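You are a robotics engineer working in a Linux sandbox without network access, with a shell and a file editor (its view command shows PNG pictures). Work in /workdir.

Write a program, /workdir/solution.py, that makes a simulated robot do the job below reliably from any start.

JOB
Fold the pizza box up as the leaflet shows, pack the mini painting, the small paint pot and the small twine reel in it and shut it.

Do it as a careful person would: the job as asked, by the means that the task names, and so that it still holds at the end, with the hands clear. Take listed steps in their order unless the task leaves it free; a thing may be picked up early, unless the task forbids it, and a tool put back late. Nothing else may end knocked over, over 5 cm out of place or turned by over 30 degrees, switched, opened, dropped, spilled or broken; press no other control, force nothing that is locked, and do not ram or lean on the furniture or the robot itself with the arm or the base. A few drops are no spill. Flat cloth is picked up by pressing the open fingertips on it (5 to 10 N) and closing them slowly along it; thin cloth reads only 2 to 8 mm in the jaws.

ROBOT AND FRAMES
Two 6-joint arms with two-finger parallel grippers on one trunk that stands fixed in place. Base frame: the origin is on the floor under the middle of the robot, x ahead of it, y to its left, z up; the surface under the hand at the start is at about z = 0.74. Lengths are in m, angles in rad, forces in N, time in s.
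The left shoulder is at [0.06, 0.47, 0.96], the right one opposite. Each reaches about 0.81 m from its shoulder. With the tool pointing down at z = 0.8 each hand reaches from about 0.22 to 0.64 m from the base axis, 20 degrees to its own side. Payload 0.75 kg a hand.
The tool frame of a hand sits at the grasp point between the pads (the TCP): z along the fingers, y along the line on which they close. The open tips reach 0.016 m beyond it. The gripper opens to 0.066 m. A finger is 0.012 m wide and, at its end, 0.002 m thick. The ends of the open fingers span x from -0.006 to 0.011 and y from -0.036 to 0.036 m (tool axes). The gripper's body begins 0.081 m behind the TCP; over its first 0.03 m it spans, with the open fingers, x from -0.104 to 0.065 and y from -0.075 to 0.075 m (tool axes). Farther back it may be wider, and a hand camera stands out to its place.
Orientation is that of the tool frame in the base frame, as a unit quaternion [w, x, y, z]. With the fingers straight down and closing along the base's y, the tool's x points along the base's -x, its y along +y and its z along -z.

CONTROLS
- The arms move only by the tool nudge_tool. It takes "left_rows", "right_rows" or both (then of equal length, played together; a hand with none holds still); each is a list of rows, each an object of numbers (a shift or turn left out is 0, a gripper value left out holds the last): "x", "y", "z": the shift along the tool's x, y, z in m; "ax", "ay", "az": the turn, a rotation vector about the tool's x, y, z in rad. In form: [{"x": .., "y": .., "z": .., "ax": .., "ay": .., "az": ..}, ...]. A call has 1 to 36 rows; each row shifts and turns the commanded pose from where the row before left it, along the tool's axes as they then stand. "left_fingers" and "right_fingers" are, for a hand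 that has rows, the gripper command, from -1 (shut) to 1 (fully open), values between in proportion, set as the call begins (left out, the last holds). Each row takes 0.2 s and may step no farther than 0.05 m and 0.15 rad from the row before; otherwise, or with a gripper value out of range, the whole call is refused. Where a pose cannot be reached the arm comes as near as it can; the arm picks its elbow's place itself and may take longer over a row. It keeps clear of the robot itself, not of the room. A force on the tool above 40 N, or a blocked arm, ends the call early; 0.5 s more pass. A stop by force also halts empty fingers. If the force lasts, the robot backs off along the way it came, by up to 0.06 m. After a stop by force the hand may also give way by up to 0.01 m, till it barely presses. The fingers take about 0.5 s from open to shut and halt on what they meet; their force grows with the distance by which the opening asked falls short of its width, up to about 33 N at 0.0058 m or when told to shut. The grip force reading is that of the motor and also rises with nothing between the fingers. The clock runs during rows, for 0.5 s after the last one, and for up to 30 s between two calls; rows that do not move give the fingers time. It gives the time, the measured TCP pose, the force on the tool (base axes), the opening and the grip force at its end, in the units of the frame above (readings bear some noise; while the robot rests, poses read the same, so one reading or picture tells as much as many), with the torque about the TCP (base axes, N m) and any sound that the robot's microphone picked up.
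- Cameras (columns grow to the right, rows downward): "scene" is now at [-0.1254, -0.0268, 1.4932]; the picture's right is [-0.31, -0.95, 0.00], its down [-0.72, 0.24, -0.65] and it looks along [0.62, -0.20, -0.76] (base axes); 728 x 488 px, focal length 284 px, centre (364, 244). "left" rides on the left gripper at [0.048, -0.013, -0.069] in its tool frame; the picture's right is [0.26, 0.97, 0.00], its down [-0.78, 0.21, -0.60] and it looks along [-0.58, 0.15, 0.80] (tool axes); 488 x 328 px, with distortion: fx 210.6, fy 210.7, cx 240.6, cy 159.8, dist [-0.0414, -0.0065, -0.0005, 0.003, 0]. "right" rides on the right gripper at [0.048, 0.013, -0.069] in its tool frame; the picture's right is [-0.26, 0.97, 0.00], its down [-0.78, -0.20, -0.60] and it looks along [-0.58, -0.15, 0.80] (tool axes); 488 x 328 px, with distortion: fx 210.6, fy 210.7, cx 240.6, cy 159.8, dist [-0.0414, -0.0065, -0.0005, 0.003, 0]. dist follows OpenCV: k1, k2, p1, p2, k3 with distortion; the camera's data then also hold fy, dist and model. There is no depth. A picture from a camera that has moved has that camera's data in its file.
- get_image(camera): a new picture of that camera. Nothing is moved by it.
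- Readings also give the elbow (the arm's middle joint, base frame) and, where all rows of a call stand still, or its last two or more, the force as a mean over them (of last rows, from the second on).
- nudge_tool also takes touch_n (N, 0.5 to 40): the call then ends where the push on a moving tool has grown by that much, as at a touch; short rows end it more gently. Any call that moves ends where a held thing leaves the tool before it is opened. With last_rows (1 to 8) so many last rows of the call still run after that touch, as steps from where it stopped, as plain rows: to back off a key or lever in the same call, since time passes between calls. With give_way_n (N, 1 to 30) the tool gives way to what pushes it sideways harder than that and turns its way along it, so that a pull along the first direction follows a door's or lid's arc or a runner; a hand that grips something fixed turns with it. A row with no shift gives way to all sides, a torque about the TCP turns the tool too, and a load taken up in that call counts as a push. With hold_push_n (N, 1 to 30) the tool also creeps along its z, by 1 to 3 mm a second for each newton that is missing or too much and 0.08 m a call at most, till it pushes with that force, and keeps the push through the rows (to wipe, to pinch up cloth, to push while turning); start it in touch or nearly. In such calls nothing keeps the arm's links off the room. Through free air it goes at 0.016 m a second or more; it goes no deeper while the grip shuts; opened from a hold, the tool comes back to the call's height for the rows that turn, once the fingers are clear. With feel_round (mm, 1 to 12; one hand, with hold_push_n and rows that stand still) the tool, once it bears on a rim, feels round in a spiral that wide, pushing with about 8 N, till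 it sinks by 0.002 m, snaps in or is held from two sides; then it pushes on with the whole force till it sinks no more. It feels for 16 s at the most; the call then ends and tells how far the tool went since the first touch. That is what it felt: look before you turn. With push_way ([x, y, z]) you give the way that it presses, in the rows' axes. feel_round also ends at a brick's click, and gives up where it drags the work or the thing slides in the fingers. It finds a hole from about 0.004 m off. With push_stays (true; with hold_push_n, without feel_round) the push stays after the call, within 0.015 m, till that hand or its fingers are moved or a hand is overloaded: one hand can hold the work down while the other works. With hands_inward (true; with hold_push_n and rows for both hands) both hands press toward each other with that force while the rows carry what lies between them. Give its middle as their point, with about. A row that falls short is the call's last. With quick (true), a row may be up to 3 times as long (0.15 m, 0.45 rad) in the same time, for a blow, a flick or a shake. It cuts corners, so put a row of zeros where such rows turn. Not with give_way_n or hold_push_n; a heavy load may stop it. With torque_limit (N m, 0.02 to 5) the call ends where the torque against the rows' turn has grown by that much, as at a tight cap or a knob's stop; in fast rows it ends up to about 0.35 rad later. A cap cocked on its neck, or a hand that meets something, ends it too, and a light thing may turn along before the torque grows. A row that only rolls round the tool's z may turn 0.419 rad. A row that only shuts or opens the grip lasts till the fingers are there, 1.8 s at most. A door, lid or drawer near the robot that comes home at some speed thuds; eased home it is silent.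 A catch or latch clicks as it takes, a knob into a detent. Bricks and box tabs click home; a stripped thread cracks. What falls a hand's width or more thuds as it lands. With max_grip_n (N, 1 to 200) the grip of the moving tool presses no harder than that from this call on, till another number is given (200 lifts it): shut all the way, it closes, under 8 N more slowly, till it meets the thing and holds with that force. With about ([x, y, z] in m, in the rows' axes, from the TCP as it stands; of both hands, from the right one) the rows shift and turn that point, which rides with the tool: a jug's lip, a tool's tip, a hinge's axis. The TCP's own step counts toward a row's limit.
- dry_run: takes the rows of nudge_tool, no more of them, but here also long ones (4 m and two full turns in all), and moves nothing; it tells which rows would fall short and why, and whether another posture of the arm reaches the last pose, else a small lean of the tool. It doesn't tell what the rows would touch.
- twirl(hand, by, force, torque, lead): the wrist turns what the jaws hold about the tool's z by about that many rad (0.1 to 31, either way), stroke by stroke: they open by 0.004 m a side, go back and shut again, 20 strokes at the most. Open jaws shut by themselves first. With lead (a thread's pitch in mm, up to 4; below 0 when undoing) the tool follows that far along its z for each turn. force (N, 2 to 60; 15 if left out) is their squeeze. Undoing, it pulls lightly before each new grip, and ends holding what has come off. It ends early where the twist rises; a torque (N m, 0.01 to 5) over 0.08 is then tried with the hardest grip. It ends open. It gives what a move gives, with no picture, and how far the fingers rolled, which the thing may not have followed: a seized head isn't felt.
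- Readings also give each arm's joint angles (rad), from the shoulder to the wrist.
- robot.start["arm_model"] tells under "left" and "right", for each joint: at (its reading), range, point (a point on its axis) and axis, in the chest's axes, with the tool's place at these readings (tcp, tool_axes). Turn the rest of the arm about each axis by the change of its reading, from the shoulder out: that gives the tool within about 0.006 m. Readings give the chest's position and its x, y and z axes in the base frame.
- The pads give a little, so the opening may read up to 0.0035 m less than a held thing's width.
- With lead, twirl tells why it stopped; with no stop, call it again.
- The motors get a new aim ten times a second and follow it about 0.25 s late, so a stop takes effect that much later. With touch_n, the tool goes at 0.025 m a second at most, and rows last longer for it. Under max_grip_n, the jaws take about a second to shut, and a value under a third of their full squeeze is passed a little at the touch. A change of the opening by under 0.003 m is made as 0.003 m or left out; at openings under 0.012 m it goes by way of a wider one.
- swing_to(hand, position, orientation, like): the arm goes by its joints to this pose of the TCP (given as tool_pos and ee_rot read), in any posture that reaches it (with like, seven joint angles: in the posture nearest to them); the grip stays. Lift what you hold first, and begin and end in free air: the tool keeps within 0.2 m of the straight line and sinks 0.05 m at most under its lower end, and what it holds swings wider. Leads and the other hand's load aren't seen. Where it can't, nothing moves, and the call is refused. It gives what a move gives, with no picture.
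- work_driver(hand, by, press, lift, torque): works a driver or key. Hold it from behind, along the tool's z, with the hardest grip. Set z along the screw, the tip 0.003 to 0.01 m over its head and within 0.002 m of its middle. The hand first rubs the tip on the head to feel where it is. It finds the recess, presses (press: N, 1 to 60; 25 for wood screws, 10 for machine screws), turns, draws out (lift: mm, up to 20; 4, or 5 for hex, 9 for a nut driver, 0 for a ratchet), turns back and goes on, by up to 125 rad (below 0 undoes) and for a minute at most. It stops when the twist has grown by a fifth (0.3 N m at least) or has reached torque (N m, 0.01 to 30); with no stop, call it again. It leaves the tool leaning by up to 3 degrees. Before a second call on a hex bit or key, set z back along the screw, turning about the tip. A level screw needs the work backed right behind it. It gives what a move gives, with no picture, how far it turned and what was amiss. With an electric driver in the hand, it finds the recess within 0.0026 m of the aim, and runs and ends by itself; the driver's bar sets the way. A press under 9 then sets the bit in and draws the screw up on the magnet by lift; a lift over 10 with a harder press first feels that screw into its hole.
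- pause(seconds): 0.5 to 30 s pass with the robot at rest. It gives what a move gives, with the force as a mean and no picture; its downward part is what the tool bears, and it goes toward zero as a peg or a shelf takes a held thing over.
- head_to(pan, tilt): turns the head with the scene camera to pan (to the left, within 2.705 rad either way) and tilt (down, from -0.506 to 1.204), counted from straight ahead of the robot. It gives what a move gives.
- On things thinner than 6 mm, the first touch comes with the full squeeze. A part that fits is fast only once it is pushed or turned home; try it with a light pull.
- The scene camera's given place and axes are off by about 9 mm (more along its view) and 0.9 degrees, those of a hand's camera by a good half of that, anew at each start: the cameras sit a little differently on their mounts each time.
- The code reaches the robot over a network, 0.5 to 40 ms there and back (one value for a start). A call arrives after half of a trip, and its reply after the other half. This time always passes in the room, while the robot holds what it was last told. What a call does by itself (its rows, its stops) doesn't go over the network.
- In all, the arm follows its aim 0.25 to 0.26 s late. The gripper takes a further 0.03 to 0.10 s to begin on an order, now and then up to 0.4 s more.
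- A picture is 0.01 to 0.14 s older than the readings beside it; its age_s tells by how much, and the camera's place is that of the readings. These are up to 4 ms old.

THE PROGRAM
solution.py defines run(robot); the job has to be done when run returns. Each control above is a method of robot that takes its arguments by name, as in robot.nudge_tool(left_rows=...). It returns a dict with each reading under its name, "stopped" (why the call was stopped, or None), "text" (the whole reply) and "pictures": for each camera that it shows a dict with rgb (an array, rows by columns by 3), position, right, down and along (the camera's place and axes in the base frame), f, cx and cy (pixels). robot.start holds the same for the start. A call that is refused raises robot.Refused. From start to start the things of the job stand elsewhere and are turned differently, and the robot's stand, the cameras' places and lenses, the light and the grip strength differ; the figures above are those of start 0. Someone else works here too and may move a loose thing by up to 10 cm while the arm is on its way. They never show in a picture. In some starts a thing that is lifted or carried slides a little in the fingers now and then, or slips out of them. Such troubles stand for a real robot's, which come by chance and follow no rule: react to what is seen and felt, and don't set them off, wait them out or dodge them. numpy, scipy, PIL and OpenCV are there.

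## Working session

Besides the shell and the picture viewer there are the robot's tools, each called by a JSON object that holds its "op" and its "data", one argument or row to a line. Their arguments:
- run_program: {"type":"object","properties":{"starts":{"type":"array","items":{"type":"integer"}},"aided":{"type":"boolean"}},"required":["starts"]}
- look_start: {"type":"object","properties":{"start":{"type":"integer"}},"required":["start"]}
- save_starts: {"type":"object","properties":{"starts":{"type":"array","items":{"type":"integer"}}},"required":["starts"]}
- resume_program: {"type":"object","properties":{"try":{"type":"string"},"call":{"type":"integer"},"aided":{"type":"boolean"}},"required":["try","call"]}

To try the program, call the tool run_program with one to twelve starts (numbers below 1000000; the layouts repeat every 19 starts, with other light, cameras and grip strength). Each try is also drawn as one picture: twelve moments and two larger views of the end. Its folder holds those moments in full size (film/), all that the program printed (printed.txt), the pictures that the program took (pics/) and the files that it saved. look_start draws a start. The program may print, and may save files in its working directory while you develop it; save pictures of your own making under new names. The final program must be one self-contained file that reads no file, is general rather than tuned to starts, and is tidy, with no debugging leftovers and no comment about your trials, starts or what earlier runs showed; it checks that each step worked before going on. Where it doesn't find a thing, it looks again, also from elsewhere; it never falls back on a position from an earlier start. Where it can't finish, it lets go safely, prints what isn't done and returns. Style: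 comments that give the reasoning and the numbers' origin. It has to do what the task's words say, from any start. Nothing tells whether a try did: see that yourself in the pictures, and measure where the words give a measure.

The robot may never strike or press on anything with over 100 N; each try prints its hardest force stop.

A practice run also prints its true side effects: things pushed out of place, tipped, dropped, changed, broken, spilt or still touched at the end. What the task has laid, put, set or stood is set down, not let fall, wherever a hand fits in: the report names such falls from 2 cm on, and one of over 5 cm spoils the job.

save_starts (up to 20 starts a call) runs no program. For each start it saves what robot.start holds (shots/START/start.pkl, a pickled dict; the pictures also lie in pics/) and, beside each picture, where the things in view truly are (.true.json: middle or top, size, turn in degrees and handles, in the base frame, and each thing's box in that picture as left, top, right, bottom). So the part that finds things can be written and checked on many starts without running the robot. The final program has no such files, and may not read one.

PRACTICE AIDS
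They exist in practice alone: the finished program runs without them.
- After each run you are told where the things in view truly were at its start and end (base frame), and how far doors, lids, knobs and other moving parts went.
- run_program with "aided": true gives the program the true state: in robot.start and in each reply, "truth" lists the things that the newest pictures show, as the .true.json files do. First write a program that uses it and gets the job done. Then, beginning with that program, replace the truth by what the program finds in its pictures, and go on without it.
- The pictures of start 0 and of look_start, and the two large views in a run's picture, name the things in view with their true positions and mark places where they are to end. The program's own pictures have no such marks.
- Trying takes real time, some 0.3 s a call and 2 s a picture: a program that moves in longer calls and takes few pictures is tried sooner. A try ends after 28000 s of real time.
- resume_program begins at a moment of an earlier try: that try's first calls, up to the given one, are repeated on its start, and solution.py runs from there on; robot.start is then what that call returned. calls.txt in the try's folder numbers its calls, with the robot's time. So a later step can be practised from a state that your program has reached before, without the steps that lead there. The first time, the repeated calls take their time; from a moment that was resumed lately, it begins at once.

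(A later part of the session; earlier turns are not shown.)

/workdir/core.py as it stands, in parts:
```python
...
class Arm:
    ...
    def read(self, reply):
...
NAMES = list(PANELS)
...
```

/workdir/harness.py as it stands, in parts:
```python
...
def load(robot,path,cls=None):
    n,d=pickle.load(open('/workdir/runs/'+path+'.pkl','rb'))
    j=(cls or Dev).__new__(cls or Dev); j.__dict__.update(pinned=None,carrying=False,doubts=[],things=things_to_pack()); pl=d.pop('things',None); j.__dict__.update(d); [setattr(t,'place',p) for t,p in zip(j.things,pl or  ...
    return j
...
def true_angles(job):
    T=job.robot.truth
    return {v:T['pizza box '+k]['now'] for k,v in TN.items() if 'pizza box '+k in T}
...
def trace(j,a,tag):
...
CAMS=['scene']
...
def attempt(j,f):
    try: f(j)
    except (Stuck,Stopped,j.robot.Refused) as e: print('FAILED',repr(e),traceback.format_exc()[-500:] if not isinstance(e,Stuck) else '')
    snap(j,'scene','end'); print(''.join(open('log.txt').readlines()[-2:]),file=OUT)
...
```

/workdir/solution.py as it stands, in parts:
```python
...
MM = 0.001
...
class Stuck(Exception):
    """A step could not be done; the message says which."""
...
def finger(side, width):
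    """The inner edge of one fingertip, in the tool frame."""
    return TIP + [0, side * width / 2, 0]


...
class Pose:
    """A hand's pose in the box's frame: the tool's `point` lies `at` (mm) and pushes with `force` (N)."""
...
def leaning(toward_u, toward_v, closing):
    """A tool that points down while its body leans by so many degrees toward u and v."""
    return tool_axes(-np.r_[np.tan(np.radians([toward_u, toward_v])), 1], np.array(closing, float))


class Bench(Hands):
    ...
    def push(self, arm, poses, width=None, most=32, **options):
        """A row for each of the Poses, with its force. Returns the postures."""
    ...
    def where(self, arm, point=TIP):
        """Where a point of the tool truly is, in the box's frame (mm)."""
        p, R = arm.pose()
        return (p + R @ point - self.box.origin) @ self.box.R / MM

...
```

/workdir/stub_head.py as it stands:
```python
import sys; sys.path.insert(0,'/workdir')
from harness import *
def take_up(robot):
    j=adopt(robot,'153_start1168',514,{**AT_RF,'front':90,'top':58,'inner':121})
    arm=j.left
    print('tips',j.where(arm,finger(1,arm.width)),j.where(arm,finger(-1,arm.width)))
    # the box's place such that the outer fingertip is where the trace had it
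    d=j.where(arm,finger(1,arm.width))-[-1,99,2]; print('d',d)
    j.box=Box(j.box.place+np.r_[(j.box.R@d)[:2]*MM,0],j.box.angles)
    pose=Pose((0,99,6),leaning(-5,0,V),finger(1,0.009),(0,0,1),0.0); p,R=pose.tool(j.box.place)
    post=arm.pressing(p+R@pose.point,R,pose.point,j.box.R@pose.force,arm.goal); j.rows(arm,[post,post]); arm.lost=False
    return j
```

```bash
cd /workdir && cp core.py solution.py; python3 - <<'EOF'
import re,glob
f=sorted(glob.glob('runs/*_start1168/log.txt'))[-1]; print(f)
t=open(f).read()
t=re.sub(r'\|[^\n]*\n +F ','| F ',t)
print('\n'.join(l[:170] for l in t.split('\n')))
EOF
```

```text
runs/158_start1168/log.txt
adopted {'far side': 87.8, 'near side': 87.8, 'far back ear': 92.4, 'near back ear': 91.7, 'front': 90.6, 'top': 58.3, 'inner': 121.1, 'back': 0.2, 'lid': -0.2, 'far wing
[518] look -  | at [ 345. -101.   -4.] err [0. 0. 0.] play 0 share 0.89 0.2s
[519] adopted fS=88 nS=88 fBE=92 nBE=92 F=91 T=58 I=121 [ 336. -105.   -5.]
tips [-1.2 96.3  2.6] [-1.2 88.   2.6]
d [-0.2 -2.7  0.6]
  [521] up l [ -3. 101.  40.] [-3. 85. 39.] miss [-3. -1. -8.] w16 F [ 4. -9. -8.] g4 | F 88.9 T 41.8 I 110.7 tot 241.4 tab 69.86
  [524] grip l [-3. 99. 41.] [-3. 88. 41.] miss [-3.  0. -6.] w11 F [ 1. -1. -2.] g12 | F 90.3 T 42.8 I 121.5 tot 254.6 tab 78.93
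  [526] z42 l [-3. 99. 38.] [-3. 90. 38.] miss [-3.  1. -4.] w9 F [ 1. -2. 19.] g13 | F 90.5 T 53.3 I 121.6 tot 265.4 tab 87.07
  [528] z38 l [-3. 99. 32.] [-3. 90. 32.] miss [-2.  1. -6.] w9 F [ 2. -4. 17.] g13 | F 90.5 T 57.4 I 120.8 tot 268.7 tab 89.63
  [530] z34 l [-3. 99. 28.] [-3. 90. 28.] miss [-3.  1. -6.] w9 F [ 2. -5. 15.] g12 | F 90.5 T 59.6 I 119.8 tot 269.9 tab 90.53
  [532] z30 l [-3. 99. 24.] [-3. 90. 24.] miss [-3.  1. -6.] w9 F [ 1. -4. 16.] g13 | F 90.5 T 60.3 I 119.1 tot 269.9 tab 90.49
  [534] z26 l [-3. 99. 21.] [-3. 90. 21.] miss [-3.  1. -5.] w9 F [-0. -0. 17.] g14 | F 90.5 T 60.5 I 119.0 tot 270.0 tab 90.57
  [536] z22 l [-3. 99. 18.] [-3. 90. 18.] miss [-3.  1. -4.] w9 F [ 4. -6. 17.] g14 | F 90.5 T 60.6 I 118.8 tot 269.9 tab 90.48
  [538] z18 l [-3. 99. 14.] [-3. 90. 14.] miss [-3.  1. -4.] w9 F [-3.  2. 18.] g15 | F 90.5 T 60.7 I 118.7 tot 269.9 tab 90.47
  [540] z14 l [-3. 99. 11.] [-3. 90. 11.] miss [-3.  1. -3.] w9 F [-2. -0. 18.] g14 | F 90.5 T 60.9 I 118.6 tot 270.0 tab 90.55
  [543] up l [ -3. 101.  39.] [-3. 85. 39.] miss [-3. -1. -8.] w17 F [ 2. -3. -7.] g4 | F 87.9 T 44.4 I 105.4 tot 237.7 tab 67.84
  [546] grip l [ -3. 100.  41.] [-3. 87. 41.] miss [-3. -0. -6.] w13 F [ 1. -2. -7.] g8 | F 89.4 T 44.3 I 113.5 tot 247.2 tab 73.66
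  [548] z42 l [-3. 99. 36.] [-3. 90. 36.] miss [-3.  1. -6.] w9 F [ 3. -5. 11.] g13 | F 90.5 T 55.5 I 121.1 tot 267.1 tab 88.38
  [550] z38 l [-3. 99. 35.] [-3. 90. 35.] miss [-3.  1. -3.] w9 F [ 1. -3. 16.] g12 | F 90.5 T 57.7 I 120.3 tot 268.5 tab 89.44
  [552] z34 l [-3. 99. 33.] [-3. 90. 33.] miss [-3.  1. -1.] w9 F [-2.  1. 17.] g13 | F 90.5 T 59.2 I 119.8 tot 269.5 tab 90.21
  [554] z30 l [-2. 99. 30.] [-2. 90. 30.] miss [-2.  1.  0.] w9 F [ 0. -3. 17.] g13 | F 90.5 T 60.1 I 119.3 tot 269.9 tab 90.51
  [556] z26 l [-2. 99. 26.] [-2. 90. 26.] miss [-2.  1. -0.] w9 F [-3.  4. 18.] g13 | F 90.5 T 60.4 I 119.0 tot 269.9 tab 90.49
  [558] z22 l [-2. 99. 21.] [-2. 90. 21.] miss [-2.  1. -1.] w9 F [-5.  6. 17.] g14 | F 90.5 T 60.6 I 118.9 tot 270.0 tab 90.56
  [560] z18 l [-1. 99. 18.] [-1. 90. 18.] miss [-1.  1. -0.] w9 F [-0. -1. 17.] g13 | F 90.5 T 60.6 I 118.8 tot 269.9 tab 90.48
  [562] z14 l [-1. 99. 14.] [-1. 90. 14.] miss [-1.  1. -0.] w9 F [-1.  2. 17.] g14 | F 90.5 T 60.7 I 118.8 tot 270.0 tab 90.56
  [565] up l [ -3. 102.  40.] [-3. 85. 40.] miss [-3. -0. -7.] w17 F [ 1. -4. -6.] g4 | F 87.7 T 44.0 I 104.1 tot 235.8 tab 66.70
  [568] grip l [-3. 99. 41.] [-3. 89. 41.] miss [-3.  0. -6.] w10 F [ 0. -2. -7.] g16 | F 90.5 T 45.1 I 122.6 tot 258.2 tab 81.56
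  [570] z42 l [-3. 99. 38.] [-3. 90. 38.] miss [-3.  1. -4.] w8 F [-1. -0. 23.] g19 | F 90.5 T 56.8 I 121.0 tot 268.3 tab 89.32
  [572] z38 l [-3. 99. 36.] [-3. 91. 36.] miss [-3.  1. -2.] w8 F [-4.  6. 26.] g19 | F 90.5 T 59.3 I 120.0 tot 269.8 tab 90.46
  [574] z34 l [-3. 99. 33.] [-3. 90. 33.] miss [-3.  1. -1.] w9 F [-5.  7. 26.] g20 | F 90.5 T 60.2 I 119.2 tot 269.9 tab 90.50
  [576] z30 l [-3. 98. 29.] [-3. 90. 29.] miss [-3.  1. -1.] w8 F [-1. -0. 26.] g20 | F 90.5 T 60.5 I 119.0 tot 270.0 tab 90.57
  [578] z26 l [-2. 99. 26.] [-2. 90. 26.] miss [-2.  1. -0.] w9 F [-2.  2. 27.] g20 | F 90.5 T 60.6 I 118.9 tot 270.0 tab 90.56
  [580] z22 l [-2. 99. 22.] [-2. 90. 22.] miss [-2.  1. -0.] w9 F [-1.  1. 26.] g20 | F 90.5 T 60.7 I 118.8 tot 270.0 tab 90.56
  [582] z18 l [-2. 99. 18.] [-2. 90. 18.] miss [-2.  1. -0.] w9 F [-2.  3. 27.] g20 | F 90.5 T 60.8 I 118.7 tot 270.0 tab 90.55
  [584] z14 l [-2. 99. 14.] [-2. 90. 13.] miss [-2.  1. -0.] w9 F [-4.  6. 27.] g20 | F 90.5 T 60.9 I 118.6 tot 270.0 tab 90.55
  [587] up l [ -2. 100.  31.] [-2. 84. 31.] miss [-2. -2. -5.] w16 F [ 3. -7. -7.] g3 | F 89.2 T 46.4 I 113.5 tot 249.1 tab 75.19
  [590] grip l [ -1. 100.  32.] [-1. 87. 32.] miss [-1. -0. -4.] w13 F [ 4. -9. -6.] g6 | F 90.0 T 47.1 I 119.4 tot 256.5 tab 80.45
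  [592] z34 l [-2. 99. 27.] [-2. 89. 27.] miss [-2.  1. -7.] w10 F [ 0. -1.  4.] g4 | F 90.4 T 54.5 I 120.5 tot 265.4 tab 87.08
  [594] z30 l [-2. 99. 25.] [-2. 89. 25.] miss [-2.  1. -5.] w10 F [-2.  2.  8.] g4 | F 90.5 T 57.0 I 120.4 tot 267.9 tab 88.97
  [596] z26 l [-2. 99. 21.] [-2. 90. 21.] miss [-2.  1. -5.] w9 F [-0. -1.  9.] g6 | F 90.5 T 58.7 I 119.9 tot 269.1 tab 89.90
  [598] z22 l [-2. 99. 17.] [-2. 90. 17.] miss [-2.  1. -5.] w9 F [ 0. -1.  8.] g5 | F 90.5 T 59.8 I 119.5 tot 269.8 tab 90.44
  [600] z18 l [-2. 99. 13.] [-2. 90. 13.] miss [-2.  1. -5.] w9 F [ 1. -1.  8.] g5 | F 90.5 T 60.2 I 119.2 tot 269.9 tab 90.50
  [602] z14 l [-2. 99.  9.] [-2. 90.  9.] miss [-2.  1. -5.] w9 F [ 1. -1.  8.] g6 | F 90.5 T 60.3 I 119.1 tot 269.9 tab 90.49
FAILED Stuck('enough') 
[604] end fS=88 nS=88 fBE=92 nBE=92 F=90 T=60 I=119 [ 336. -105.   -5.]
```

```bash
cd /workdir && python3 - <<'EOF'
head=open('stub_head.py').read()
head+='''
def closing(v, z, lean, width, down, fv=0):
    return Pose((0, v, z), leaning(-5, lean, V), finger(1, max(width, 9) * MM), (0, fv, -down), width * MM)
def tr(self,tag):
    arm=self.left; CAMS[:]=['hand']; old=sys.stdout; sys.stdout=open(os.devnull,'w'); trace(self,arm,tag); sys.stdout=old
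    a=true_angles(self); L=self.robot.last
    print('[%d]'%self.robot.n,tag,*[np.round(self.where(arm,finger(s,arm.width))[1:]) for s in(1,-1)],'w%.0f'%(arm.width*1e3),np.round(self.box.R.T@np.array(L['left_contact_force']))[1:],'g%.0f'%arm.squeeze,'F %.1f T %.1f I %.1f S %.1f %.1f'%(a['front'],a['top'],a['inner'],a['far side'],a['near side']))
'''
open('stub_head2.py','w').write(head)
open('solution.py','w').write(head+'''
def high(self):
    arm = self.left
    def go(*steps):
        for s in steps:
            e=closing(*s); self.push(arm,[e]*3,e.width,most=36,max_grip_n=200); tr(self,str(s))
    go((100,15,0,18,-2),(100,28,8,18,-2),(100,35,20,20,-2),(100.5,37,35,24,0),(100.5,37,50,26,0))
    go((100.5,33,50,22,8),(100.5,30,50,22,18),(100.5,28,50,22,28),(99.5,26,50,22,30),(99.5,26,50,18,30),(100,30,50,22,8),(100.5,37,50,26,0))
    go((100.5,35,35,26,0),(101,30,18,26,3),(101,24,5,28,5),(100,17,0,28,8),(99.5,10,0,28,7),(99,4.5,0,27,8),(99,5,0,19,0),(99,6,0,0,-1),(99,6,0,0,-1))
    raise Stuck('enough')
def run(robot):
    j=take_up(robot)
    attempt(j,high)
''')
EOF
cp solution.py stub_click4.py
```

```text
(no output)
```

{"op": "resume_program", "data": {
  "try": "154_start1168",
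  "call": 514,
  "aided": true
}}

```text
start 1168: the program ran to its end; ended at 728 s after 48 calls; force stops 0; side effects: kit box is still touched; kit box front is still touched; kit box inner is still touched; picture: runs/159_start1168/film.png
truly, at the start (base frame, m): pizza box middle [0.257, -0.064, 0.741], turned -174.0 degrees; mini painting middle [0.389, 0.245, 0.752], turned 104.0 degrees; pizza box inside top [0.257, -0.066, 0.743], turned -174.0 degrees; small paint pot middle [0.477, 0.267, 0.754], turned 104.0 degrees; small twine reel middle [0.552, 0.286, 0.754], turned 104.0 degrees; pizza box left side middle [0.372, -0.052, 0.741], turned to 0.0 degrees (shut 90.0, open 0.0); pizza box left front ear middle [0.358, 0.07, 0.741], turned to -0.0 degrees (shut 90.0, open 0.0); pizza box front wall middle [0.244, 0.056, 0.741], turned to -0.0 degrees (shut 90.0, open 0.0); pizza box wall top middle [0.241, 0.083, 0.741], turned to -0.0 degrees (shut 90.0, open 0.0); pizza box left back ear middle [0.385, -0.171, 0.741], turned to 0.0 degrees (shut 90.0, open 0.0); pizza box inner wall middle [0.238, 0.11, 0.741], turned to 0.0 degrees (shut 90.0, open 0.0); pizza box back wall middle [0.27, -0.184, 0.741], turned to -0.0 degrees (shut 90.0, open 0.0); kit tray middle [0.467, 0.264, 0.745], turned 104.0 degrees; box leaflet middle [0.621, -0.154, 0.873], turned -95.0 degrees; pizza box left lid wing middle [0.389, -0.291, 0.741], turned to 0.0 degrees (shut 90.0, open 0.0); yellow t-shirt middle [0.465, 0.505, 0.762], its own corners (two of the hem, then the upper outer ends) [[0.515, 0.529, 0.743], [0.461, 0.499, 0.742], [0.432, 0.567, 0.741], [0.509, 0.39, 0.741]], the middle of its top edge [0.419, 0.47, 0.742], 22% lying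 open
truly, at the end (base frame, m): pizza box middle [0.335, -0.104, 0.741], turned 175.0 degrees; mini painting middle [0.389, 0.245, 0.752], turned 104.0 degrees; pizza box inside top [0.335, -0.106, 0.743], turned 175.0 degrees; small paint pot middle [0.477, 0.267, 0.754], turned 104.0 degrees; small twine reel middle [0.552, 0.286, 0.754], turned 104.0 degrees; pizza box inner wall middle [0.342, -0.021, 0.773], turned to 124.3 degrees (shut 90.0, open 0.0); pizza box wall top middle [0.343, -0.01, 0.792], turned to 32.9 degrees (shut 90.0, open 0.0); pizza box back wall middle [0.325, -0.225, 0.742], turned to 0.3 degrees (shut 90.0, open 0.0); pizza box left back ear middle [0.393, -0.202, 0.767], turned to 92.4 degrees (shut 90.0, open 0.0); pizza box right back ear middle [0.262, -0.191, 0.767], turned to 91.7 degrees (shut 90.0, open 0.0); pizza box left side middle [0.428, -0.112, 0.766], turned to 87.1 degrees (shut 90.0, open 0.0); pizza box right side middle [0.243, -0.096, 0.766], turned to 87.1 degrees (shut 90.0, open 0.0); pizza box lid middle [0.315, -0.34, 0.742], turned to -0.3 degrees (shut 90.0, open 0.0); pizza box left lid wing middle [0.42, -0.352, 0.742], turned to 0.1 degrees (shut 90.0, open 0.0); pizza box right lid wing middle [0.209, -0.334, 0.742], turned to 0.1 degrees (shut 90.0, open 0.0); pizza box lid flap middle [0.305, -0.45, 0.742], turned to 0.0 degrees (shut 90.0, open 0.0)
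truly, parts that move: pizza box left side turns from 90 (shut) to 0 (open) degrees: 0 at the start, 0 to 89.1 on the way, 87.1 at the end; pizza box left front ear turns from 90 (shut) to 0 (open) degrees: -0 at the start, -0 to -0 on the way, -0 at the end; pizza box front wall turns from 90 (shut) to 0 (open) degrees: -0 at the start, -0 to 90.6 on the way, 90 at the end; pizza box wall top turns from 90 (shut) to 0 (open) degrees: -0 at the start, -0 to 58.4 on the way, 32.9 at the end; pizza box left back ear turns from 90 (shut) to 0 (open) degrees: 0 at the start, 0 to 92.4 on the way, 92.4 at the end; pizza box inner wall turns from 90 (shut) to 0 (open) degrees: 0 at the start, 0 to 124.3 on the way, 124.3 at the end; pizza box back wall turns from 90 (shut) to 0 (open) degrees: -0 at the start, -0 to 0.4 on the way, 0.3 at the end; pizza box left lid wing turns from 90 (shut) to 0 (open) degrees: 0 at the start, 0 to 0.1 on the way, 0.1 at the end
FAILED Stuck('enough') 
[562] end fS=87 nS=87 fBE=92 nBE=92 F=89 T=33 I=124 [ 335. -104.   -5.]
```

```bash
cd /workdir && cp core.py solution.py; tail -n +6 $(ls runs/*_start1168/log.txt | tail -1) | cut -c1-170
```

```text
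[521] (100, 15, 0, 18, -2) [100.   9.] [82.  9.] w18 [-4. -4.] g2 F 89.9 T 49.5 I 118.5 S 87.7 87.7
[523] (100, 28, 8, 18, -2) [100.  20.] [82. 22.] w18 [-13.  -6.] g2 F 89.6 T 46.2 I 116.8 S 87.7 87.7
[525] (100, 35, 20, 20, -2) [100.  27.] [82. 33.] w19 [-11.  -7.] g3 F 88.4 T 43.1 I 109.4 S 87.7 87.6
[527] (100.5, 37, 35, 24, 0) [102.  31.] [82. 44.] w24 [-5.  0.] g2 F 84.2 T 34.7 I 96.0 S 87.2 87.2
[529] (100.5, 37, 50, 26, 0) [102.  31.] [86. 50.] w25 [-1.  3.] g9 F 81.4 T 34.4 I 85.1 S 86.0 85.5
[531] (100.5, 33, 50, 22, 8) [101.  31.] [86. 49.] w23 [-0. 11.] g7 F 83.3 T 28.9 I 96.6 S 86.4 86.4
[533] (100.5, 30, 50, 22, 18) [100.  27.] [84. 45.] w24 [ 3. 18.] g9 F 85.3 T 45.4 I 94.8 S 88.5 88.5
[535] (100.5, 28, 50, 22, 28) [99. 25.] [83. 43.] w24 [-2. 30.] g16 F 86.0 T 51.1 I 94.8 S 89.1 89.1
[537] (99.5, 26, 50, 22, 30) [99. 25.] [83. 43.] w24 [ 2. 32.] g17 F 86.3 T 52.1 I 95.6 S 89.1 89.1
[539] (99.5, 26, 50, 18, 30) [99. 25.] [83. 43.] w24 [-10.  33.] g33 F 86.1 T 53.3 I 93.8 S 89.1 89.1
[541] (100, 30, 50, 22, 8) [101.  28.] [86. 45.] w23 [-10.  -1.] g10 F 83.6 T 42.6 I 93.7 S 89.1 89.1
[543] (100.5, 37, 50, 26, 0) [105.  31.] [88. 50.] w26 [-2. -3.] g1 F 77.5 T 32.5 I 88.4 S 87.6 87.6
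[545] (100.5, 35, 35, 26, 0) [102.  33.] [81. 48.] w26 [ 4. -2.] g2 F 83.8 T 35.2 I 84.0 S 86.0 85.1
[547] (101, 30, 18, 26, 3) [103.  23.] [79. 31.] w26 [5. 4.] g2 F 88.3 T 44.2 I 105.1 S 86.7 86.7
[549] (101, 24, 5, 28, 5) [102.  22.] [74. 24.] w29 [8. 4.] g0 F 88.2 T 44.1 I 104.1 S 86.8 86.8
[551] (100, 17, 0, 28, 8) [104.   8.] [75.  8.] w29 [8. 3.] g0 F 89.2 T 47.2 I 110.9 S 86.9 86.9
[553] (99.5, 10, 0, 28, 7) [101.   3.] [72.  3.] w29 [8. 4.] g1 F 88.8 T 45.5 I 108.7 S 86.9 86.9
[555] (99, 4.5, 0, 27, 8) [99.  2.] [72.  2.] w27 [-1. 12.] g3 F 88.8 T 44.3 I 109.0 S 86.9 86.9
[557] (99, 5, 0, 19, 0) [99.  2.] [76.  2.] w23 [-20.  -8.] g29 F 88.8 T 33.1 I 123.8 S 86.9 86.9
[559] (99, 6, 0, 0, -1) [100.   2.] [77.  2.] w23 [-20.  -7.] g29 F 88.8 T 32.8 I 124.2 S 87.0 87.0
[561] (99, 6, 0, 0, -1) [100.   2.] [77.  2.] w23 [-18.  -8.] g29 F 88.8 T 32.9 I 124.3 S 87.1 87.1
FAILED Stuck('enough') 
[562] end fS=87 nS=87 fBE=92 nBE=92 F=89 T=33 I=124 [ 335. -104.   -5.]
```

```bash
cd /workdir && python3 - <<'EOF'
head=open('stub_head2.py').read()
open('solution.py','w').write(head+'''
def high(self):
    arm = self.left
    def go(*steps):
        for s in steps:
            e=closing(*s); self.push(arm,[e]*3,e.width,most=36,max_grip_n=200); tr(self,str(s))
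    go((99,15,0,18,-2),(99,30,8,18,-2),(98.5,40,20,18,-2,-3),(98,44,35,18,0,-3),(98,44,50,18,0,-4))
    go((98,39,50,18,8,-4),(97.5,36,50,18,18,-4),(97.5,34,50,18,28,-4),(97.5,32,50,18,30,-2),(97.5,32,50,15,30,-2),(98,36,50,18,8,-3))
    go((98,40,35,17,5,-3),(98,36,35,13,28,-2),(98,34,35,10,30,-2),(98,38,20,14,5,-2),(98,34,20,8,28,-2),(98,30,20,6,30,-2),(98,30,10,10,5,-2),(98,26,10,5,28,-2),(98,22,5,4,28,-2),(98,18,0,4,28,-2))
    raise Stuck('enough')
def run(robot):
    j=take_up(robot)
    attempt(j,high)
''')
EOF
cp solution.py stub_click5.py
```

```text
(no output)
```

{"op": "resume_program", "data": {
  "try": "154_start1168",
  "call": 514,
  "aided": true
}}

```text
start 1168: the program ran to its end; ended at 713 s after 26 calls; force stops 1, the hardest at 48 N; side effects: kit box is still touched; kit box front is still touched; kit box inner is still touched; picture: runs/160_start1168/film.png
truly, at the start (base frame, m): pizza box middle [0.257, -0.064, 0.741], turned -174.0 degrees; mini painting middle [0.389, 0.245, 0.752], turned 104.0 degrees; pizza box inside top [0.257, -0.066, 0.743], turned -174.0 degrees; small paint pot middle [0.477, 0.267, 0.754], turned 104.0 degrees; small twine reel middle [0.552, 0.286, 0.754], turned 104.0 degrees; pizza box left side middle [0.372, -0.052, 0.741], turned to 0.0 degrees (shut 90.0, open 0.0); pizza box left front ear middle [0.358, 0.07, 0.741], turned to -0.0 degrees (shut 90.0, open 0.0); pizza box front wall middle [0.244, 0.056, 0.741], turned to -0.0 degrees (shut 90.0, open 0.0); pizza box wall top middle [0.241, 0.083, 0.741], turned to -0.0 degrees (shut 90.0, open 0.0); pizza box left back ear middle [0.385, -0.171, 0.741], turned to 0.0 degrees (shut 90.0, open 0.0); pizza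 box inner wall middle [0.238, 0.11, 0.741], turned to 0.0 degrees (shut 90.0, open 0.0); pizza box back wall middle [0.27, -0.184, 0.741], turned to -0.0 degrees (shut 90.0, open 0.0); kit tray middle [0.467, 0.264, 0.745], turned 104.0 degrees; box leaflet middle [0.621, -0.154, 0.873], turned -95.0 degrees; pizza box left lid wing middle [0.389, -0.291, 0.741], turned to 0.0 degrees (shut 90.0, open 0.0); yellow t-shirt middle [0.465, 0.505, 0.762], its own corners (two of the hem, then the upper outer ends) [[0.515, 0.529, 0.743], [0.461, 0.499, 0.742], [0.432, 0.567, 0.741], [0.509, 0.39, 0.741]], the middle of its top edge [0.419, 0.47, 0.742], 22% lying open
truly, at the end (base frame, m): pizza box middle [0.337, -0.107, 0.741], turned 174.0 degrees; mini painting middle [0.389, 0.245, 0.752], turned 104.0 degrees; pizza box inside top [0.337, -0.108, 0.743], turned 174.0 degrees; small paint pot middle [0.477, 0.267, 0.754], turned 104.0 degrees; pizza box wall top middle [0.346, -0.012, 0.791], turned to 65.4 degrees (shut 90.0, open 0.0); pizza box front wall middle [0.347, -0.01, 0.766], turned to 87.8 degrees (shut 90.0, open 0.0); pizza box inner wall middle [0.345, -0.027, 0.772], turned to 85.7 degrees (shut 90.0, open 0.0); pizza box back wall middle [0.325, -0.227, 0.741], turned to 0.0 degrees (shut 90.0, open 0.0); pizza box left back ear middle [0.394, -0.205, 0.767], turned to 92.4 degrees (shut 90.0, open 0.0); pizza box right back ear middle [0.263, -0.192, 0.767], turned to 91.7 degrees (shut 90.0, open 0.0); pizza box left side middle [0.429, -0.116, 0.766], turned to 87.3 degrees (shut 90.0, open 0.0); pizza box right side middle [0.245, -0.098, 0.766], turned to 87.3 degrees (shut 90.0, open 0.0); pizza box lid middle [0.314, -0.342, 0.741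], turned to -0.0 degrees (shut 90.0, open 0.0); pizza box left lid wing middle [0.419, -0.355, 0.742], turned to 0.1 degrees (shut 90.0, open 0.0); pizza box right lid wing middle [0.209, -0.335, 0.742], turned to 0.1 degrees (shut 90.0, open 0.0); pizza box lid flap middle [0.303, -0.452, 0.741], turned to 0.0 degrees (shut 90.0, open 0.0)
truly, parts that move: pizza box left side turns from 90 (shut) to 0 (open) degrees: 0 at the start, 0 to 87.8 on the way, 87.3 at the end; pizza box left front ear turns from 90 (shut) to 0 (open) degrees: -0 at the start, -0 to -0 on the way, -0 at the end; pizza box front wall turns from 90 (shut) to 0 (open) degrees: -0 at the start, -0 to 90.7 on the way, 87.8 at the end; pizza box wall top turns from 90 (shut) to 0 (open) degrees: -0 at the start, -0 to 65.4 on the way, 65.4 at the end; pizza box left back ear turns from 90 (shut) to 0 (open) degrees: 0 at the start, 0 to 92.4 on the way, 92.4 at the end; pizza box inner wall turns from 90 (shut) to 0 (open) degrees: 0 at the start, 0 to 121.1 on the way, 85.7 at the end; pizza box back wall turns from 90 (shut) to 0 (open) degrees: -0 at the start, -0 to 0.5 on the way, 0 at the end; pizza box left lid wing turns from 90 (shut) to 0 (open) degrees: 0 at the start, 0 to 0.1 on the way, 0.1 at the end

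[540] end fS=87 nS=87 fBE=92 nBE=92 F=88 T=65 I=86 [ 337. -107.   -6.]
```

```bash
cd /workdir && cp core.py solution.py; tail -n +6 $(ls runs/*_start1168/log.txt | tail -1) | cut -c1-170
```

```text
[521] (99, 15, 0, 18, -2) [99.  9.] [82.  9.] w18 [-2. -5.] g2 F 89.9 T 49.0 I 118.6 S 87.7 87.7
[523] (99, 30, 8, 18, -2) [100.  21.] [82. 23.] w18 [-13.  -7.] g2 F 89.5 T 45.3 I 116.4 S 87.7 87.7
[525] (98.5, 40, 20, 18, -2, -3) [99. 28.] [82. 34.] w18 [-9. -9.] g5 F 88.6 T 42.7 I 110.1 S 87.4 87.4
[527] (98, 44, 35, 18, 0, -3) [100.  33.] [84. 43.] w18 [-5. -7.] g5 F 87.4 T 40.3 I 103.5 S 87.1 87.1
   [528] STOPPED stopped in row 4 (left hand): the held thing left the tool; the commanded pose is now the measured one @ 
[530] (98, 44, 50, 18, 0, -4) [97. 41.] [85. 55.] w18 [ 7. -3.] g4 F 90.6 T 30.4 I 77.3 S 86.6 85.1
[532] (98, 39, 50, 18, 8, -4) [96. 35.] [84. 50.] w19 [ 8. 14.] g8 F 90.7 T 46.7 I 85.2 S 86.5 85.1
[534] (97.5, 36, 50, 18, 18, -4) [96. 33.] [83. 49.] w20 [ 7. 19.] g13 F 90.6 T 48.2 I 85.3 S 86.5 85.3
[536] (97.5, 34, 50, 18, 28, -4) [96. 32.] [82. 48.] w21 [ 6. 32.] g19 F 90.4 T 54.4 I 85.5 S 86.4 86.1
[538] (97.5, 32, 50, 18, 30, -2) [97. 32.] [83. 47.] w21 [ 4. 34.] g19 F 89.9 T 59.9 I 85.8 S 86.6 86.6
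   [539] STOPPED stopped in row 2 (left hand): the force on the tool passed its limit at 48 N (the readings are from after the stop); the commanded pose is now the mea @ 
FAILED Stopped('stopped in row 2 (left hand): the force on the tool passed its limit at 48 N (the readings are from after the stop); the commanded pose is now the measure
    try: return super().play(arm,*a,**k)
                ~~~~~~~~~~~~^^^^^^^^^^^^
  File "/workdir/core.py", line 1181, in play
    return super().play(arm, postures, width, **options)
           ~~~~~~~~~~~~^^^^^^^^^^^^^^^^^^^^^^^^^^^^^^^^^
  File "/workdir/core.py", line 499, in play
    raise Stopped(reply["stopped"])
core.Stopped: stopped in row 2 (left hand): the force on the tool passed its limit at 48 N (the readings are from after the stop); the commanded pose is now the measured 

[540] end fS=87 nS=87 fBE=92 nBE=92 F=88 T=65 I=86 [ 337. -107.   -6.]
```

```bash
cd /workdir && python3 - <<'EOF'
head=open('stub_head2.py').read()
open('solution.py','w').write(head+'''
def high(self):
    arm = self.left
    def go(*steps):
        for s in steps:
            e=closing(*s)
            with contextlib.suppress(Stopped): self.push(arm,[e]*3,e.width,most=36,max_grip_n=200)
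            tr(self,str(s))
            if self.heard.count('click')>=2: raise Stuck('clicked')
    go((99,15,0,18,-2),(99,34,8,18,-2),(98.5,44,20,18,-3,-3),(98.5,44,30,18,-2,-3))
    go((98.5,38,30,13,10,-2),(98.5,34,30,12,22,-2),(98.5,31,30,11,28,-2),(98.5,28,30,11,28,-2),(98.5,25,30,11,28,-2))
    go((98.5,40,20,18,-2,-2),(98.5,36,20,9,12,-2),(98.5,32,20,8,26,-2),(98.5,28,20,8,28,-2),(98.5,24,20,8,28,-2))
    go((98.5,36,10,18,-2,-2),(98.5,32,10,6,12,-2),(98.5,27,10,6,26,-2),(98.5,22,10,6,28,-2),(98.5,17,10,6,28,-2),(98.5,14,6,5,28,-2),(98.5,11,3,4,28,-2),(98.5,9,0,4,28,-2))
    raise Stuck('enough')
def run(robot):
    j=take_up(robot)
    attempt(j,high)
''')
EOF
cp solution.py stub_click6.py
```

```text
(no output)
```

{"op": "resume_program", "data": {
  "try": "154_start1168",
  "call": 514,
  "aided": true
}}

```text
start 1168: the program ran to its end; ended at 727 s after 50 calls; force stops 3, the hardest at 42 N; side effects: kit box is still touched; kit box front is still touched; kit box inner is still touched; picture: runs/161_start1168/film.png
truly, at the start (base frame, m): pizza box middle [0.257, -0.064, 0.741], turned -174.0 degrees; mini painting middle [0.389, 0.245, 0.752], turned 104.0 degrees; pizza box inside top [0.257, -0.066, 0.743], turned -174.0 degrees; small paint pot middle [0.477, 0.267, 0.754], turned 104.0 degrees; small twine reel middle [0.552, 0.286, 0.754], turned 104.0 degrees; pizza box left side middle [0.372, -0.052, 0.741], turned to 0.0 degrees (shut 90.0, open 0.0); pizza box left front ear middle [0.358, 0.07, 0.741], turned to -0.0 degrees (shut 90.0, open 0.0); pizza box front wall middle [0.244, 0.056, 0.741], turned to -0.0 degrees (shut 90.0, open 0.0); pizza box wall top middle [0.241, 0.083, 0.741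], turned to -0.0 degrees (shut 90.0, open 0.0); pizza box left back ear middle [0.385, -0.171, 0.741], turned to 0.0 degrees (shut 90.0, open 0.0); pizza box inner wall middle [0.238, 0.11, 0.741], turned to 0.0 degrees (shut 90.0, open 0.0); pizza box back wall middle [0.27, -0.184, 0.741], turned to -0.0 degrees (shut 90.0, open 0.0); kit tray middle [0.467, 0.264, 0.745], turned 104.0 degrees; box leaflet middle [0.621, -0.154, 0.873], turned -95.0 degrees; pizza box left lid wing middle [0.389, -0.291, 0.741], turned to 0.0 degrees (shut 90.0, open 0.0); yellow t-shirt middle [0.465, 0.505, 0.762], its own corners (two of the hem, then the upper outer ends) [[0.515, 0.529, 0.743], [0.461, 0.499, 0.742], [0.432, 0.567, 0.741], [0.509, 0.39, 0.741]], the middle of its top edge [0.419, 0.47, 0.742], 22% lying open
truly, at the end (base frame, m): pizza box middle [0.339, -0.108, 0.741], turned 174.0 degrees; mini painting middle [0.389, 0.245, 0.752], turned 104.0 degrees; pizza box inside top [0.339, -0.109, 0.743], turned 174.0 degrees; small paint pot middle [0.477, 0.267, 0.754], turned 104.0 degrees; small twine reel middle [0.552, 0.286, 0.754], turned 104.0 degrees; pizza box inner wall middle [0.349, -0.018, 0.769], turned to 119.0 degrees (shut 90.0, open 0.0); pizza box front wall middle [0.35, -0.012, 0.766], turned to 90.5 degrees (shut 90.0, open 0.0); pizza box wall top middle [0.349, -0.015, 0.791], turned to 60.5 degrees (shut 90.0, open 0.0); pizza box back wall middle [0.326, -0.228, 0.741], turned to 0.0 degrees (shut 90.0, open 0.0); pizza box left back ear middle [0.394, -0.206, 0.766], turned to 92.4 degrees (shut 90.0, open 0.0); pizza box right back ear middle [0.264, -0.192, 0.766], turned to 91.7 degrees (shut 90.0, open 0.0); pizza box left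 side middle [0.431, -0.118, 0.766], turned to 87.9 degrees (shut 90.0, open 0.0); pizza box right side middle [0.247, -0.097, 0.766], turned to 87.9 degrees (shut 90.0, open 0.0); pizza box lid middle [0.313, -0.342, 0.742], turned to -0.0 degrees (shut 90.0, open 0.0); pizza box left lid wing middle [0.418, -0.357, 0.742], turned to 0.1 degrees (shut 90.0, open 0.0); pizza box right lid wing middle [0.207, -0.334, 0.742], turned to 0.1 degrees (shut 90.0, open 0.0)
truly, parts that move: pizza box left side turns from 90 (shut) to 0 (open) degrees: 0 at the start, 0 to 87.9 on the way, 87.9 at the end; pizza box left front ear turns from 90 (shut) to 0 (open) degrees: -0 at the start, -0 to -0 on the way, -0 at the end; pizza box front wall turns from 90 (shut) to 0 (open) degrees: -0 at the start, -0 to 90.6 on the way, 90.5 at the end; pizza box wall top turns from 90 (shut) to 0 (open) degrees: -0 at the start, -0 to 60.5 on the way, 60.5 at the end; pizza box left back ear turns from 90 (shut) to 0 (open) degrees: 0 at the start, 0 to 92.4 on the way, 92.4 at the end; pizza box inner wall turns from 90 (shut) to 0 (open) degrees: 0 at the start, 0 to 122.7 on the way, 119 at the end; pizza box back wall turns from 90 (shut) to 0 (open) degrees: -0 at the start, -0 to 0.7 on the way, 0 at the end; pizza box left lid wing turns from 90 (shut) to 0 (open) degrees: 0 at the start, 0 to 0.1 on the way, 0.1 at the end
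FAILED Stuck('enough') 
[564] end fS=88 nS=88 fBE=92 nBE=92 F=90 T=60 I=119 [ 339. -108.   -6.]
```

```bash
cd /workdir && cp core.py solution.py; tail -n +6 $(ls runs/*_start1168/log.txt | tail -1) | cut -c1-150
```

```text
[521] (99, 15, 0, 18, -2) [99.  9.] [82.  9.] w18 [-3. -5.] g2 F 89.9 T 49.0 I 118.6 S 87.8 87.7
[523] (99, 34, 8, 18, -2) [100.  25.] [82. 27.] w18 [-13.  -7.] g3 F 89.2 T 43.6 I 115.2 S 87.7 87.7
[525] (98.5, 44, 20, 18, -3, -3) [99. 33.] [82. 39.] w18 [-8. -9.] g5 F 88.8 T 40.7 I 105.3 S 86.0 85.8
[527] (98.5, 44, 30, 18, -2, -3) [100.  34.] [83. 43.] w18 [-6. -8.] g5 F 88.1 T 39.5 I 102.0 S 86.0 85.7
[529] (98.5, 38, 30, 13, 10, -2) [98. 34.] [85. 42.] w16 [ 5. 17.] g14 F 89.1 T 41.8 I 109.9 S 86.1 86.1
[531] (98.5, 34, 30, 12, 22, -2) [98. 34.] [85. 41.] w15 [ 1. 24.] g19 F 89.1 T 42.8 I 110.6 S 86.3 86.3
[533] (98.5, 31, 30, 11, 28, -2) [98. 33.] [85. 41.] w15 [ 2. 31.] g20 F 89.2 T 45.5 I 111.3 S 86.6 86.6
[535] (98.5, 28, 30, 11, 28, -2) [98. 33.] [85. 41.] w15 [ 3. 32.] g21 F 89.2 T 47.9 I 111.3 S 86.8 86.8
[537] (98.5, 25, 30, 11, 28, -2) [98. 32.] [85. 40.] w16 [ 2. 35.] g21 F 89.3 T 52.3 I 111.3 S 87.1 87.1
[539] (98.5, 40, 20, 18, -2, -2) [99. 34.] [83. 40.] w18 [ 8. -4.] g6 F 88.7 T 41.0 I 106.8 S 86.0 86.1
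[541] (98.5, 36, 20, 9, 12, -2) [98. 32.] [86. 37.] w13 [-2. 16.] g20 F 89.9 T 45.4 I 119.0 S 87.0 87.1
[543] (98.5, 32, 20, 8, 26, -2) [98. 32.] [87. 36.] w12 [-3. 26.] g33 F 90.2 T 47.7 I 121.5 S 87.3 87.3
[545] (98.5, 28, 20, 8, 28, -2) [98. 32.] [86. 36.] w12 [ 5. 32.] g33 F 90.3 T 49.6 I 121.3 S 87.4 87.4
[547] (98.5, 24, 20, 8, 28, -2) [98. 32.] [86. 36.] w12 [ 6. 37.] g33 F 90.3 T 51.0 I 120.9 S 87.5 87.5
[549] (98.5, 36, 10, 18, -2, -2) [98. 33.] [80. 37.] w18 [14. -1.] g6 F 90.5 T 40.6 I 107.8 S 86.9 86.5
[551] (98.5, 32, 10, 6, 12, -2) [97. 32.] [87. 34.] w10 [-7.  6.] g24 F 90.4 T 48.2 I 122.7 S 87.5 87.3
[553] (98.5, 27, 10, 6, 26, -2) [98. 30.] [88. 32.] w10 [11. 34.] g24 F 90.5 T 54.5 I 121.7 S 87.7 87.5
[555] (98.5, 22, 10, 6, 28, -2) [98. 24.] [87. 26.] w11 [-1. 30.] g21 F 90.5 T 58.5 I 119.6 S 87.8 87.8
[557] (98.5, 17, 10, 6, 28, -2) [97. 21.] [87. 23.] w10 [ 3. 36.] g33 F 90.4 T 59.5 I 119.2 S 87.9 87.8
   [558] STOPPED stopped in row 3 (left hand): the force on the tool passed its limit at 40 N (the readings are from after the stop); the commanded po
[559] (98.5, 14, 6, 5, 28, -2) [98. 21.] [89. 22.] w9 [-3.  3.] g20 F 90.5 T 60.2 I 119.2 S 87.9 87.9
   [560] STOPPED stopped in row 4 (left hand): the force on the tool passed its limit at 42 N (the readings are from after the stop); the commanded po
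[561] (98.5, 11, 3, 4, 28, -2) [98. 20.] [90. 20.] w8 [-6.  3.] g33 F 90.5 T 60.3 I 119.1 S 87.9 87.9
   [562] STOPPED stopped in row 4 (left hand): the force on the tool passed its limit at 40 N (the readings are from after the stop); the commanded po
[563] (98.5, 9, 0, 4, 28, -2) [97. 19.] [89. 19.] w8 [-5.  4.] g20 F 90.5 T 60.5 I 119.0 S 87.9 87.9
FAILED Stuck('enough') 
[564] end fS=88 nS=88 fBE=92 nBE=92 F=90 T=60 I=119 [ 339. -108.   -6.]
```

```bash
cd /workdir && for f in $(grep -l "roll_front:[0-9]* l" runs/*/log.txt | tail -6); do echo == $f; grep "roll_front:[0-9]* l" $f | head -9 | sed 's/.*roll_front:[0-9]* l//; s/miss[^w]*w/w/; s/box.*//' | cut -c1-140; done
```

```text
== runs/089_start18/log.txt
 [  3. 224.  20.] [  0. 181.  56.] w56 F [-2.  3.  3.] g0 |  
 [  3. 118.  61.] [ 1. 66. 82.] w56 F [-4.  9.  4.] g0 | fS=83.4 fFE=117.5 nFE=103.8 F=92.5 T=29.6 I=13.2 
 [  2. 106.  49.] [ 1. 59. 66.] w50 F [-1.  6.  6.] g1 | nS=80.6 fFE=108.9 T=53.3 
 [  1. 105.  45.] [ 1. 61. 58.] w46 F [-1.  2.  6.] g2 | fS=84.7 nS=83.5 fFE=96.5 T=67.7 
 [  1. 106.  40.] [ 0. 66. 47.] w41 F [-2.  5.  6.] g1 | fS=89.3 nS=90.1 fFE=90.1 nFE=98.1 F=82.2 T=90.5 
 [  1. 104.  40.] [ 1. 66. 44.] w38 F [-1.  4. 10.] g5 | fS=90.1 nS=91.7 I=18.4 
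 [  1. 103.  40.] [ 1. 69. 40.] w34 F [-4. 10. 17.] g9 | nFE=97.2 F=84.0 T=81.4 I=36.4 
 [ -2. 103.  18.] [-1. 75. 19.] w28 F [-0.  0.  5.] g2 | nS=90.0 fFE=89.5 nFE=89.5 F=88.6 T=97.1 I=56.8 
 [ -3. 100.  14.] [-3. 71. 14.] w28 F [-1.  1.  3.] g1 | I=55.0 
== runs/120_start192/log.txt
 [  9. 229.  16.] [  5. 186.  51.] w55 F [-5.  9.  9.] g0 | F=28.0 
 [  5. 120.  58.] [ 3. 68. 78.] w56 F [-5. 10.  1.] g1 | F=70.0 
 [  4. 113.  40.] [ 3. 65. 55.] w51 F [-6. 12.  2.] g2 | F=71.6 
 [  3. 113.  33.] [ 2. 70. 44.] w45 F [-6. 11.  2.] g0 | F=69.2 
 [  0. 112.  29.] [ 0. 72. 35.] w41 F [-5. 11.  1.] g1 | F=70.5 T=2.9 I=2.1 
 [  0. 112.  25.] [ 0. 76. 27.] w36 F [-6. 13.  1.] g0 | F=72.3 T=4.3 I=3.6 
 [  1. 108.  24.] [ 1. 76. 23.] w33 F [-8. 14.  7.] g1 | F=78.5 I=2.7 
 [  1. 106.  13.] [ 1. 78. 12.] w28 F [ 5. -8. 10.] g1 | F=80.0 
 [  1. 103.  13.] [ 1. 75. 13.] w28 F [-7. 13.  9.] g2 | F=83.4 T=1.6 I=1.3 
== runs/121_start192/log.txt
 [  4. 226.  14.] [  0. 183.  49.] w56 F [-3.  3.  4.] g0 |  
 [  4. 117.  59.] [ 2. 65. 79.] w56 F [-3.  8.  3.] g0 | fS=80.5 fFE=122.5 nFE=106.9 F=94.1 T=32.5 I=13.1 
 [  3. 104.  47.] [ 2. 57. 63.] w50 F [-1.  6.  6.] g1 | nS=79.4 fFE=115.0 nFE=113.6 T=58.1 
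 [  3. 101.  45.] [ 2. 58. 58.] w45 F [-1.  4. 12.] g2 | fS=82.8 nS=82.6 fFE=114.1 nFE=114.8 F=92.7 T=65.6 I=14.4 
 [  2. 102.  39.] [ 2. 61. 47.] w41 F [-0.  2.  9.] g2 | fS=91.4 nS=91.6 fFE=110.0 nFE=111.8 F=88.0 T=86.7 
 [  2. 101.  42.] [ 2. 62. 47.] w39 F [-3.  8. 18.] g8 | fFE=108.9 nFE=110.8 I=15.5 
 [  2. 101.  44.] [ 2. 62. 46.] w38 F [-7. 18. 29.] g20 | T=83.0 I=20.7 
 [  3. 102.  44.] [ 3. 61. 45.] w41 F [-1.  2.  2.] g8 | fFE=104.7 nFE=107.9 
 [  4. 177.  39.] [ -0. 137.  83.] w60 F [-3.  4.  4.] g0 |  
== runs/124_start192/log.txt
 [  3. 147.  36.] [-0. 99. 72.] w60 F [-4.  5.  3.] g0 |  
 [  3. 110.  39.] [ 2. 64. 51.] w48 F [-5. 10.  3.] g0 | nS=88.0 nFE=119.2 F=76.3 T=49.2 
 [  2. 105.  40.] [ 2. 64. 48.] w42 F [-4. 10. 11.] g3 | nS=92.1 nFE=124.8 F=81.9 T=48.0 I=62.4 
 [  2. 103.  43.] [ 2. 64. 47.] w40 F [-6. 10. 17.] g12 | F=85.2 T=27.9 I=82.3 
 [  2. 100.  46.] [ 2. 63. 47.] w37 F [-11.  17.  23.] g17 | F=89.7 T=5.0 I=102.8 
 [ 2. 98. 46.] [ 2. 62. 47.] w36 F [-2.  2. 37.] g30 | F=91.2 T=-1.2 I=107.8 
 [  3. 101.  45.] [ 4. 60. 46.] w40 F [-3.  5.  2.] g13 | nFE=123.6 F=89.0 T=15.1 I=93.8 
 [  3. 157.  36.] [ -1. 116.  80.] w60 F [-5.  5.  4.] g0 |  
 [  3. 110.  40.] [ 1. 68. 63.] w48 F [-5.  8.  2.] g0 | F=75.3 T=31.1 I=64.8 
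== runs/125_start192/log.txt
 [  3. 146.  33.] [ -0. 104.  76.] w60 F [-4.  6.  4.] g0 |  
 [  2. 111.  42.] [ 1. 64. 54.] w48 F [-5.  9.  3.] g1 | nS=82.9 nFE=103.7 F=75.9 T=30.4 I=76.7 
 [  1. 107.  36.] [ 1. 66. 43.] w41 F [-4.  8.  5.] g1 | nS=92.0 nFE=105.8 F=81.9 T=35.1 I=84.0 
 [  1. 104.  38.] [ 1. 67. 41.] w38 F [-5. 12. 13.] g4 | F=84.1 T=22.8 I=97.0 
 [  1. 100.  38.] [ 1. 65. 38.] w35 F [-5. 10. 18.] g10 | F=89.7 T=10.6 I=110.3 
 [ 1. 99. 37.] [ 1. 66. 38.] w34 F [-3.  4. 27.] g21 | F=90.8 T=9.8 I=111.9 
 [  2. 104.  30.] [ 2. 62. 31.] w41 F [  8. -16.  -0.] g25 | nS=87.7 nFE=91.9 F=84.7 T=8.7 I=114.2 
== runs/154_start1168/log.txt
 [  4. 225.  16.] [  1. 182.  51.] w56 F [-4.  3.  4.] g0 |  
 [  5. 118.  61.] [ 3. 67. 81.] w55 F [-6.  8.  4.] g0 | nFE=110.5 F=91.8 T=31.7 I=13.3 
 [  5. 105.  47.] [ 4. 58. 64.] w50 F [-4.  8.  6.] g1 | fS=79.8 nFE=107.9 T=37.3 I=37.0 
 [  4. 105.  41.] [ 3. 62. 53.] w45 F [-2.  4.  5.] g1 | fS=82.4 nFE=92.3 F=85.2 T=52.5 I=43.7 
 [  3. 105.  39.] [ 3. 64. 46.] w42 F [-2.  4.  7.] g1 | fS=83.9 F=84.1 I=56.2 
 [  2. 105.  33.] [ 3. 70. 36.] w36 F [-3.  6.  5.] g1 | fS=85.2 nS=85.7 nFE=89.7 F=86.7 T=54.2 I=74.3 
 [ -2. 102.  26.] [-1. 70. 26.] w32 F [-5.  7.  5.] g1 | F=87.7 I=86.5 
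 [ -2. 100.  13.] [-2. 73. 13.] w27 F [-5.  6.  4.] g1 | fS=86.6 nS=86.6 F=88.7 T=53.3 I=102.1 
 [ -3. 100.   5.] [-3. 73.  5.] w27 F [-5.  7.  4.] g2 | T=51.7 I=103.9 
```

```bash
cd /workdir && grep -h "look l" runs/1[0-2]*_start*/log.txt | grep -v "T=" | head -0; python3 - <<'EOF'
import glob,pickle,re,os,numpy as np,sys
sys.path.insert(0,'/workdir')
import core
out=[]
for d in sorted(glob.glob('runs/1[0-4]*_start*')):
    if not os.path.exists(d+'/log.txt'): continue
    t=open(d+'/log.txt').read()
    m=re.search(r'CHECKPOINT rf call (\d+)',t); m2=re.search(r'CHECKPOINT roll call (\d+)',t)
    if not m: continue
    ls=[f for f in sorted(glob.glob(d+'/look_*.pkl')) if int(f[-8:-4])<=int(m[1])]
    if not ls: continue
    try: L=pickle.load(open(ls[-1],'rb'))
    except Exception as e: continue
    ta=L['truth'][1]; est=L['out'][1]
    if 'far side' in ta: out.append((min(ta['far side'],ta.get('near side',90)),d[5:],ta['far side'],ta.get('near side'),round(est[core.NAMES.index('far side')]),round(est[core.NAMES.index('near side')]),int(m2[1])-int(m[1]) if m2 else None))
for o in sorted(out)[:14]: print(o[1:])
print(len(out),np.percentile([o[0] for o in out],[10,25,50,75]))
EOF
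```

```text
('111_start17', 76.2, 64.6, 77, 60, None)
('101_start6', 85.0, 73.4, 86, 71, 70)
('111_start7', 85.0, 73.8, 86, 71, 82)
('111_start13', 84.8, 74.0, 86, 71, 69)
('101_start9', 84.7, 74.5, 84, 72, 71)
('111_start4', 89.2, 74.5, 90, 72, 67)
('111_start15', 85.2, 74.6, 86, 71, 42)
('101_start1', 78.4, 74.8, 79, 72, 42)
('111_start18', 74.9, 80.2, 76, 77, 42)
('111_start10', 85.9, 75.3, 86, 73, 44)
('111_start14', 86.7, 75.6, 87, 72, 44)
('111_start2', 88.1, 75.9, 88, 74, 42)
('111_start3', 85.0, 75.9, 86, 74, 44)
('112_start17', 76.2, 82.0, 77, 79, None)
25 [73.88 74.6  75.9  76.6 ]
```

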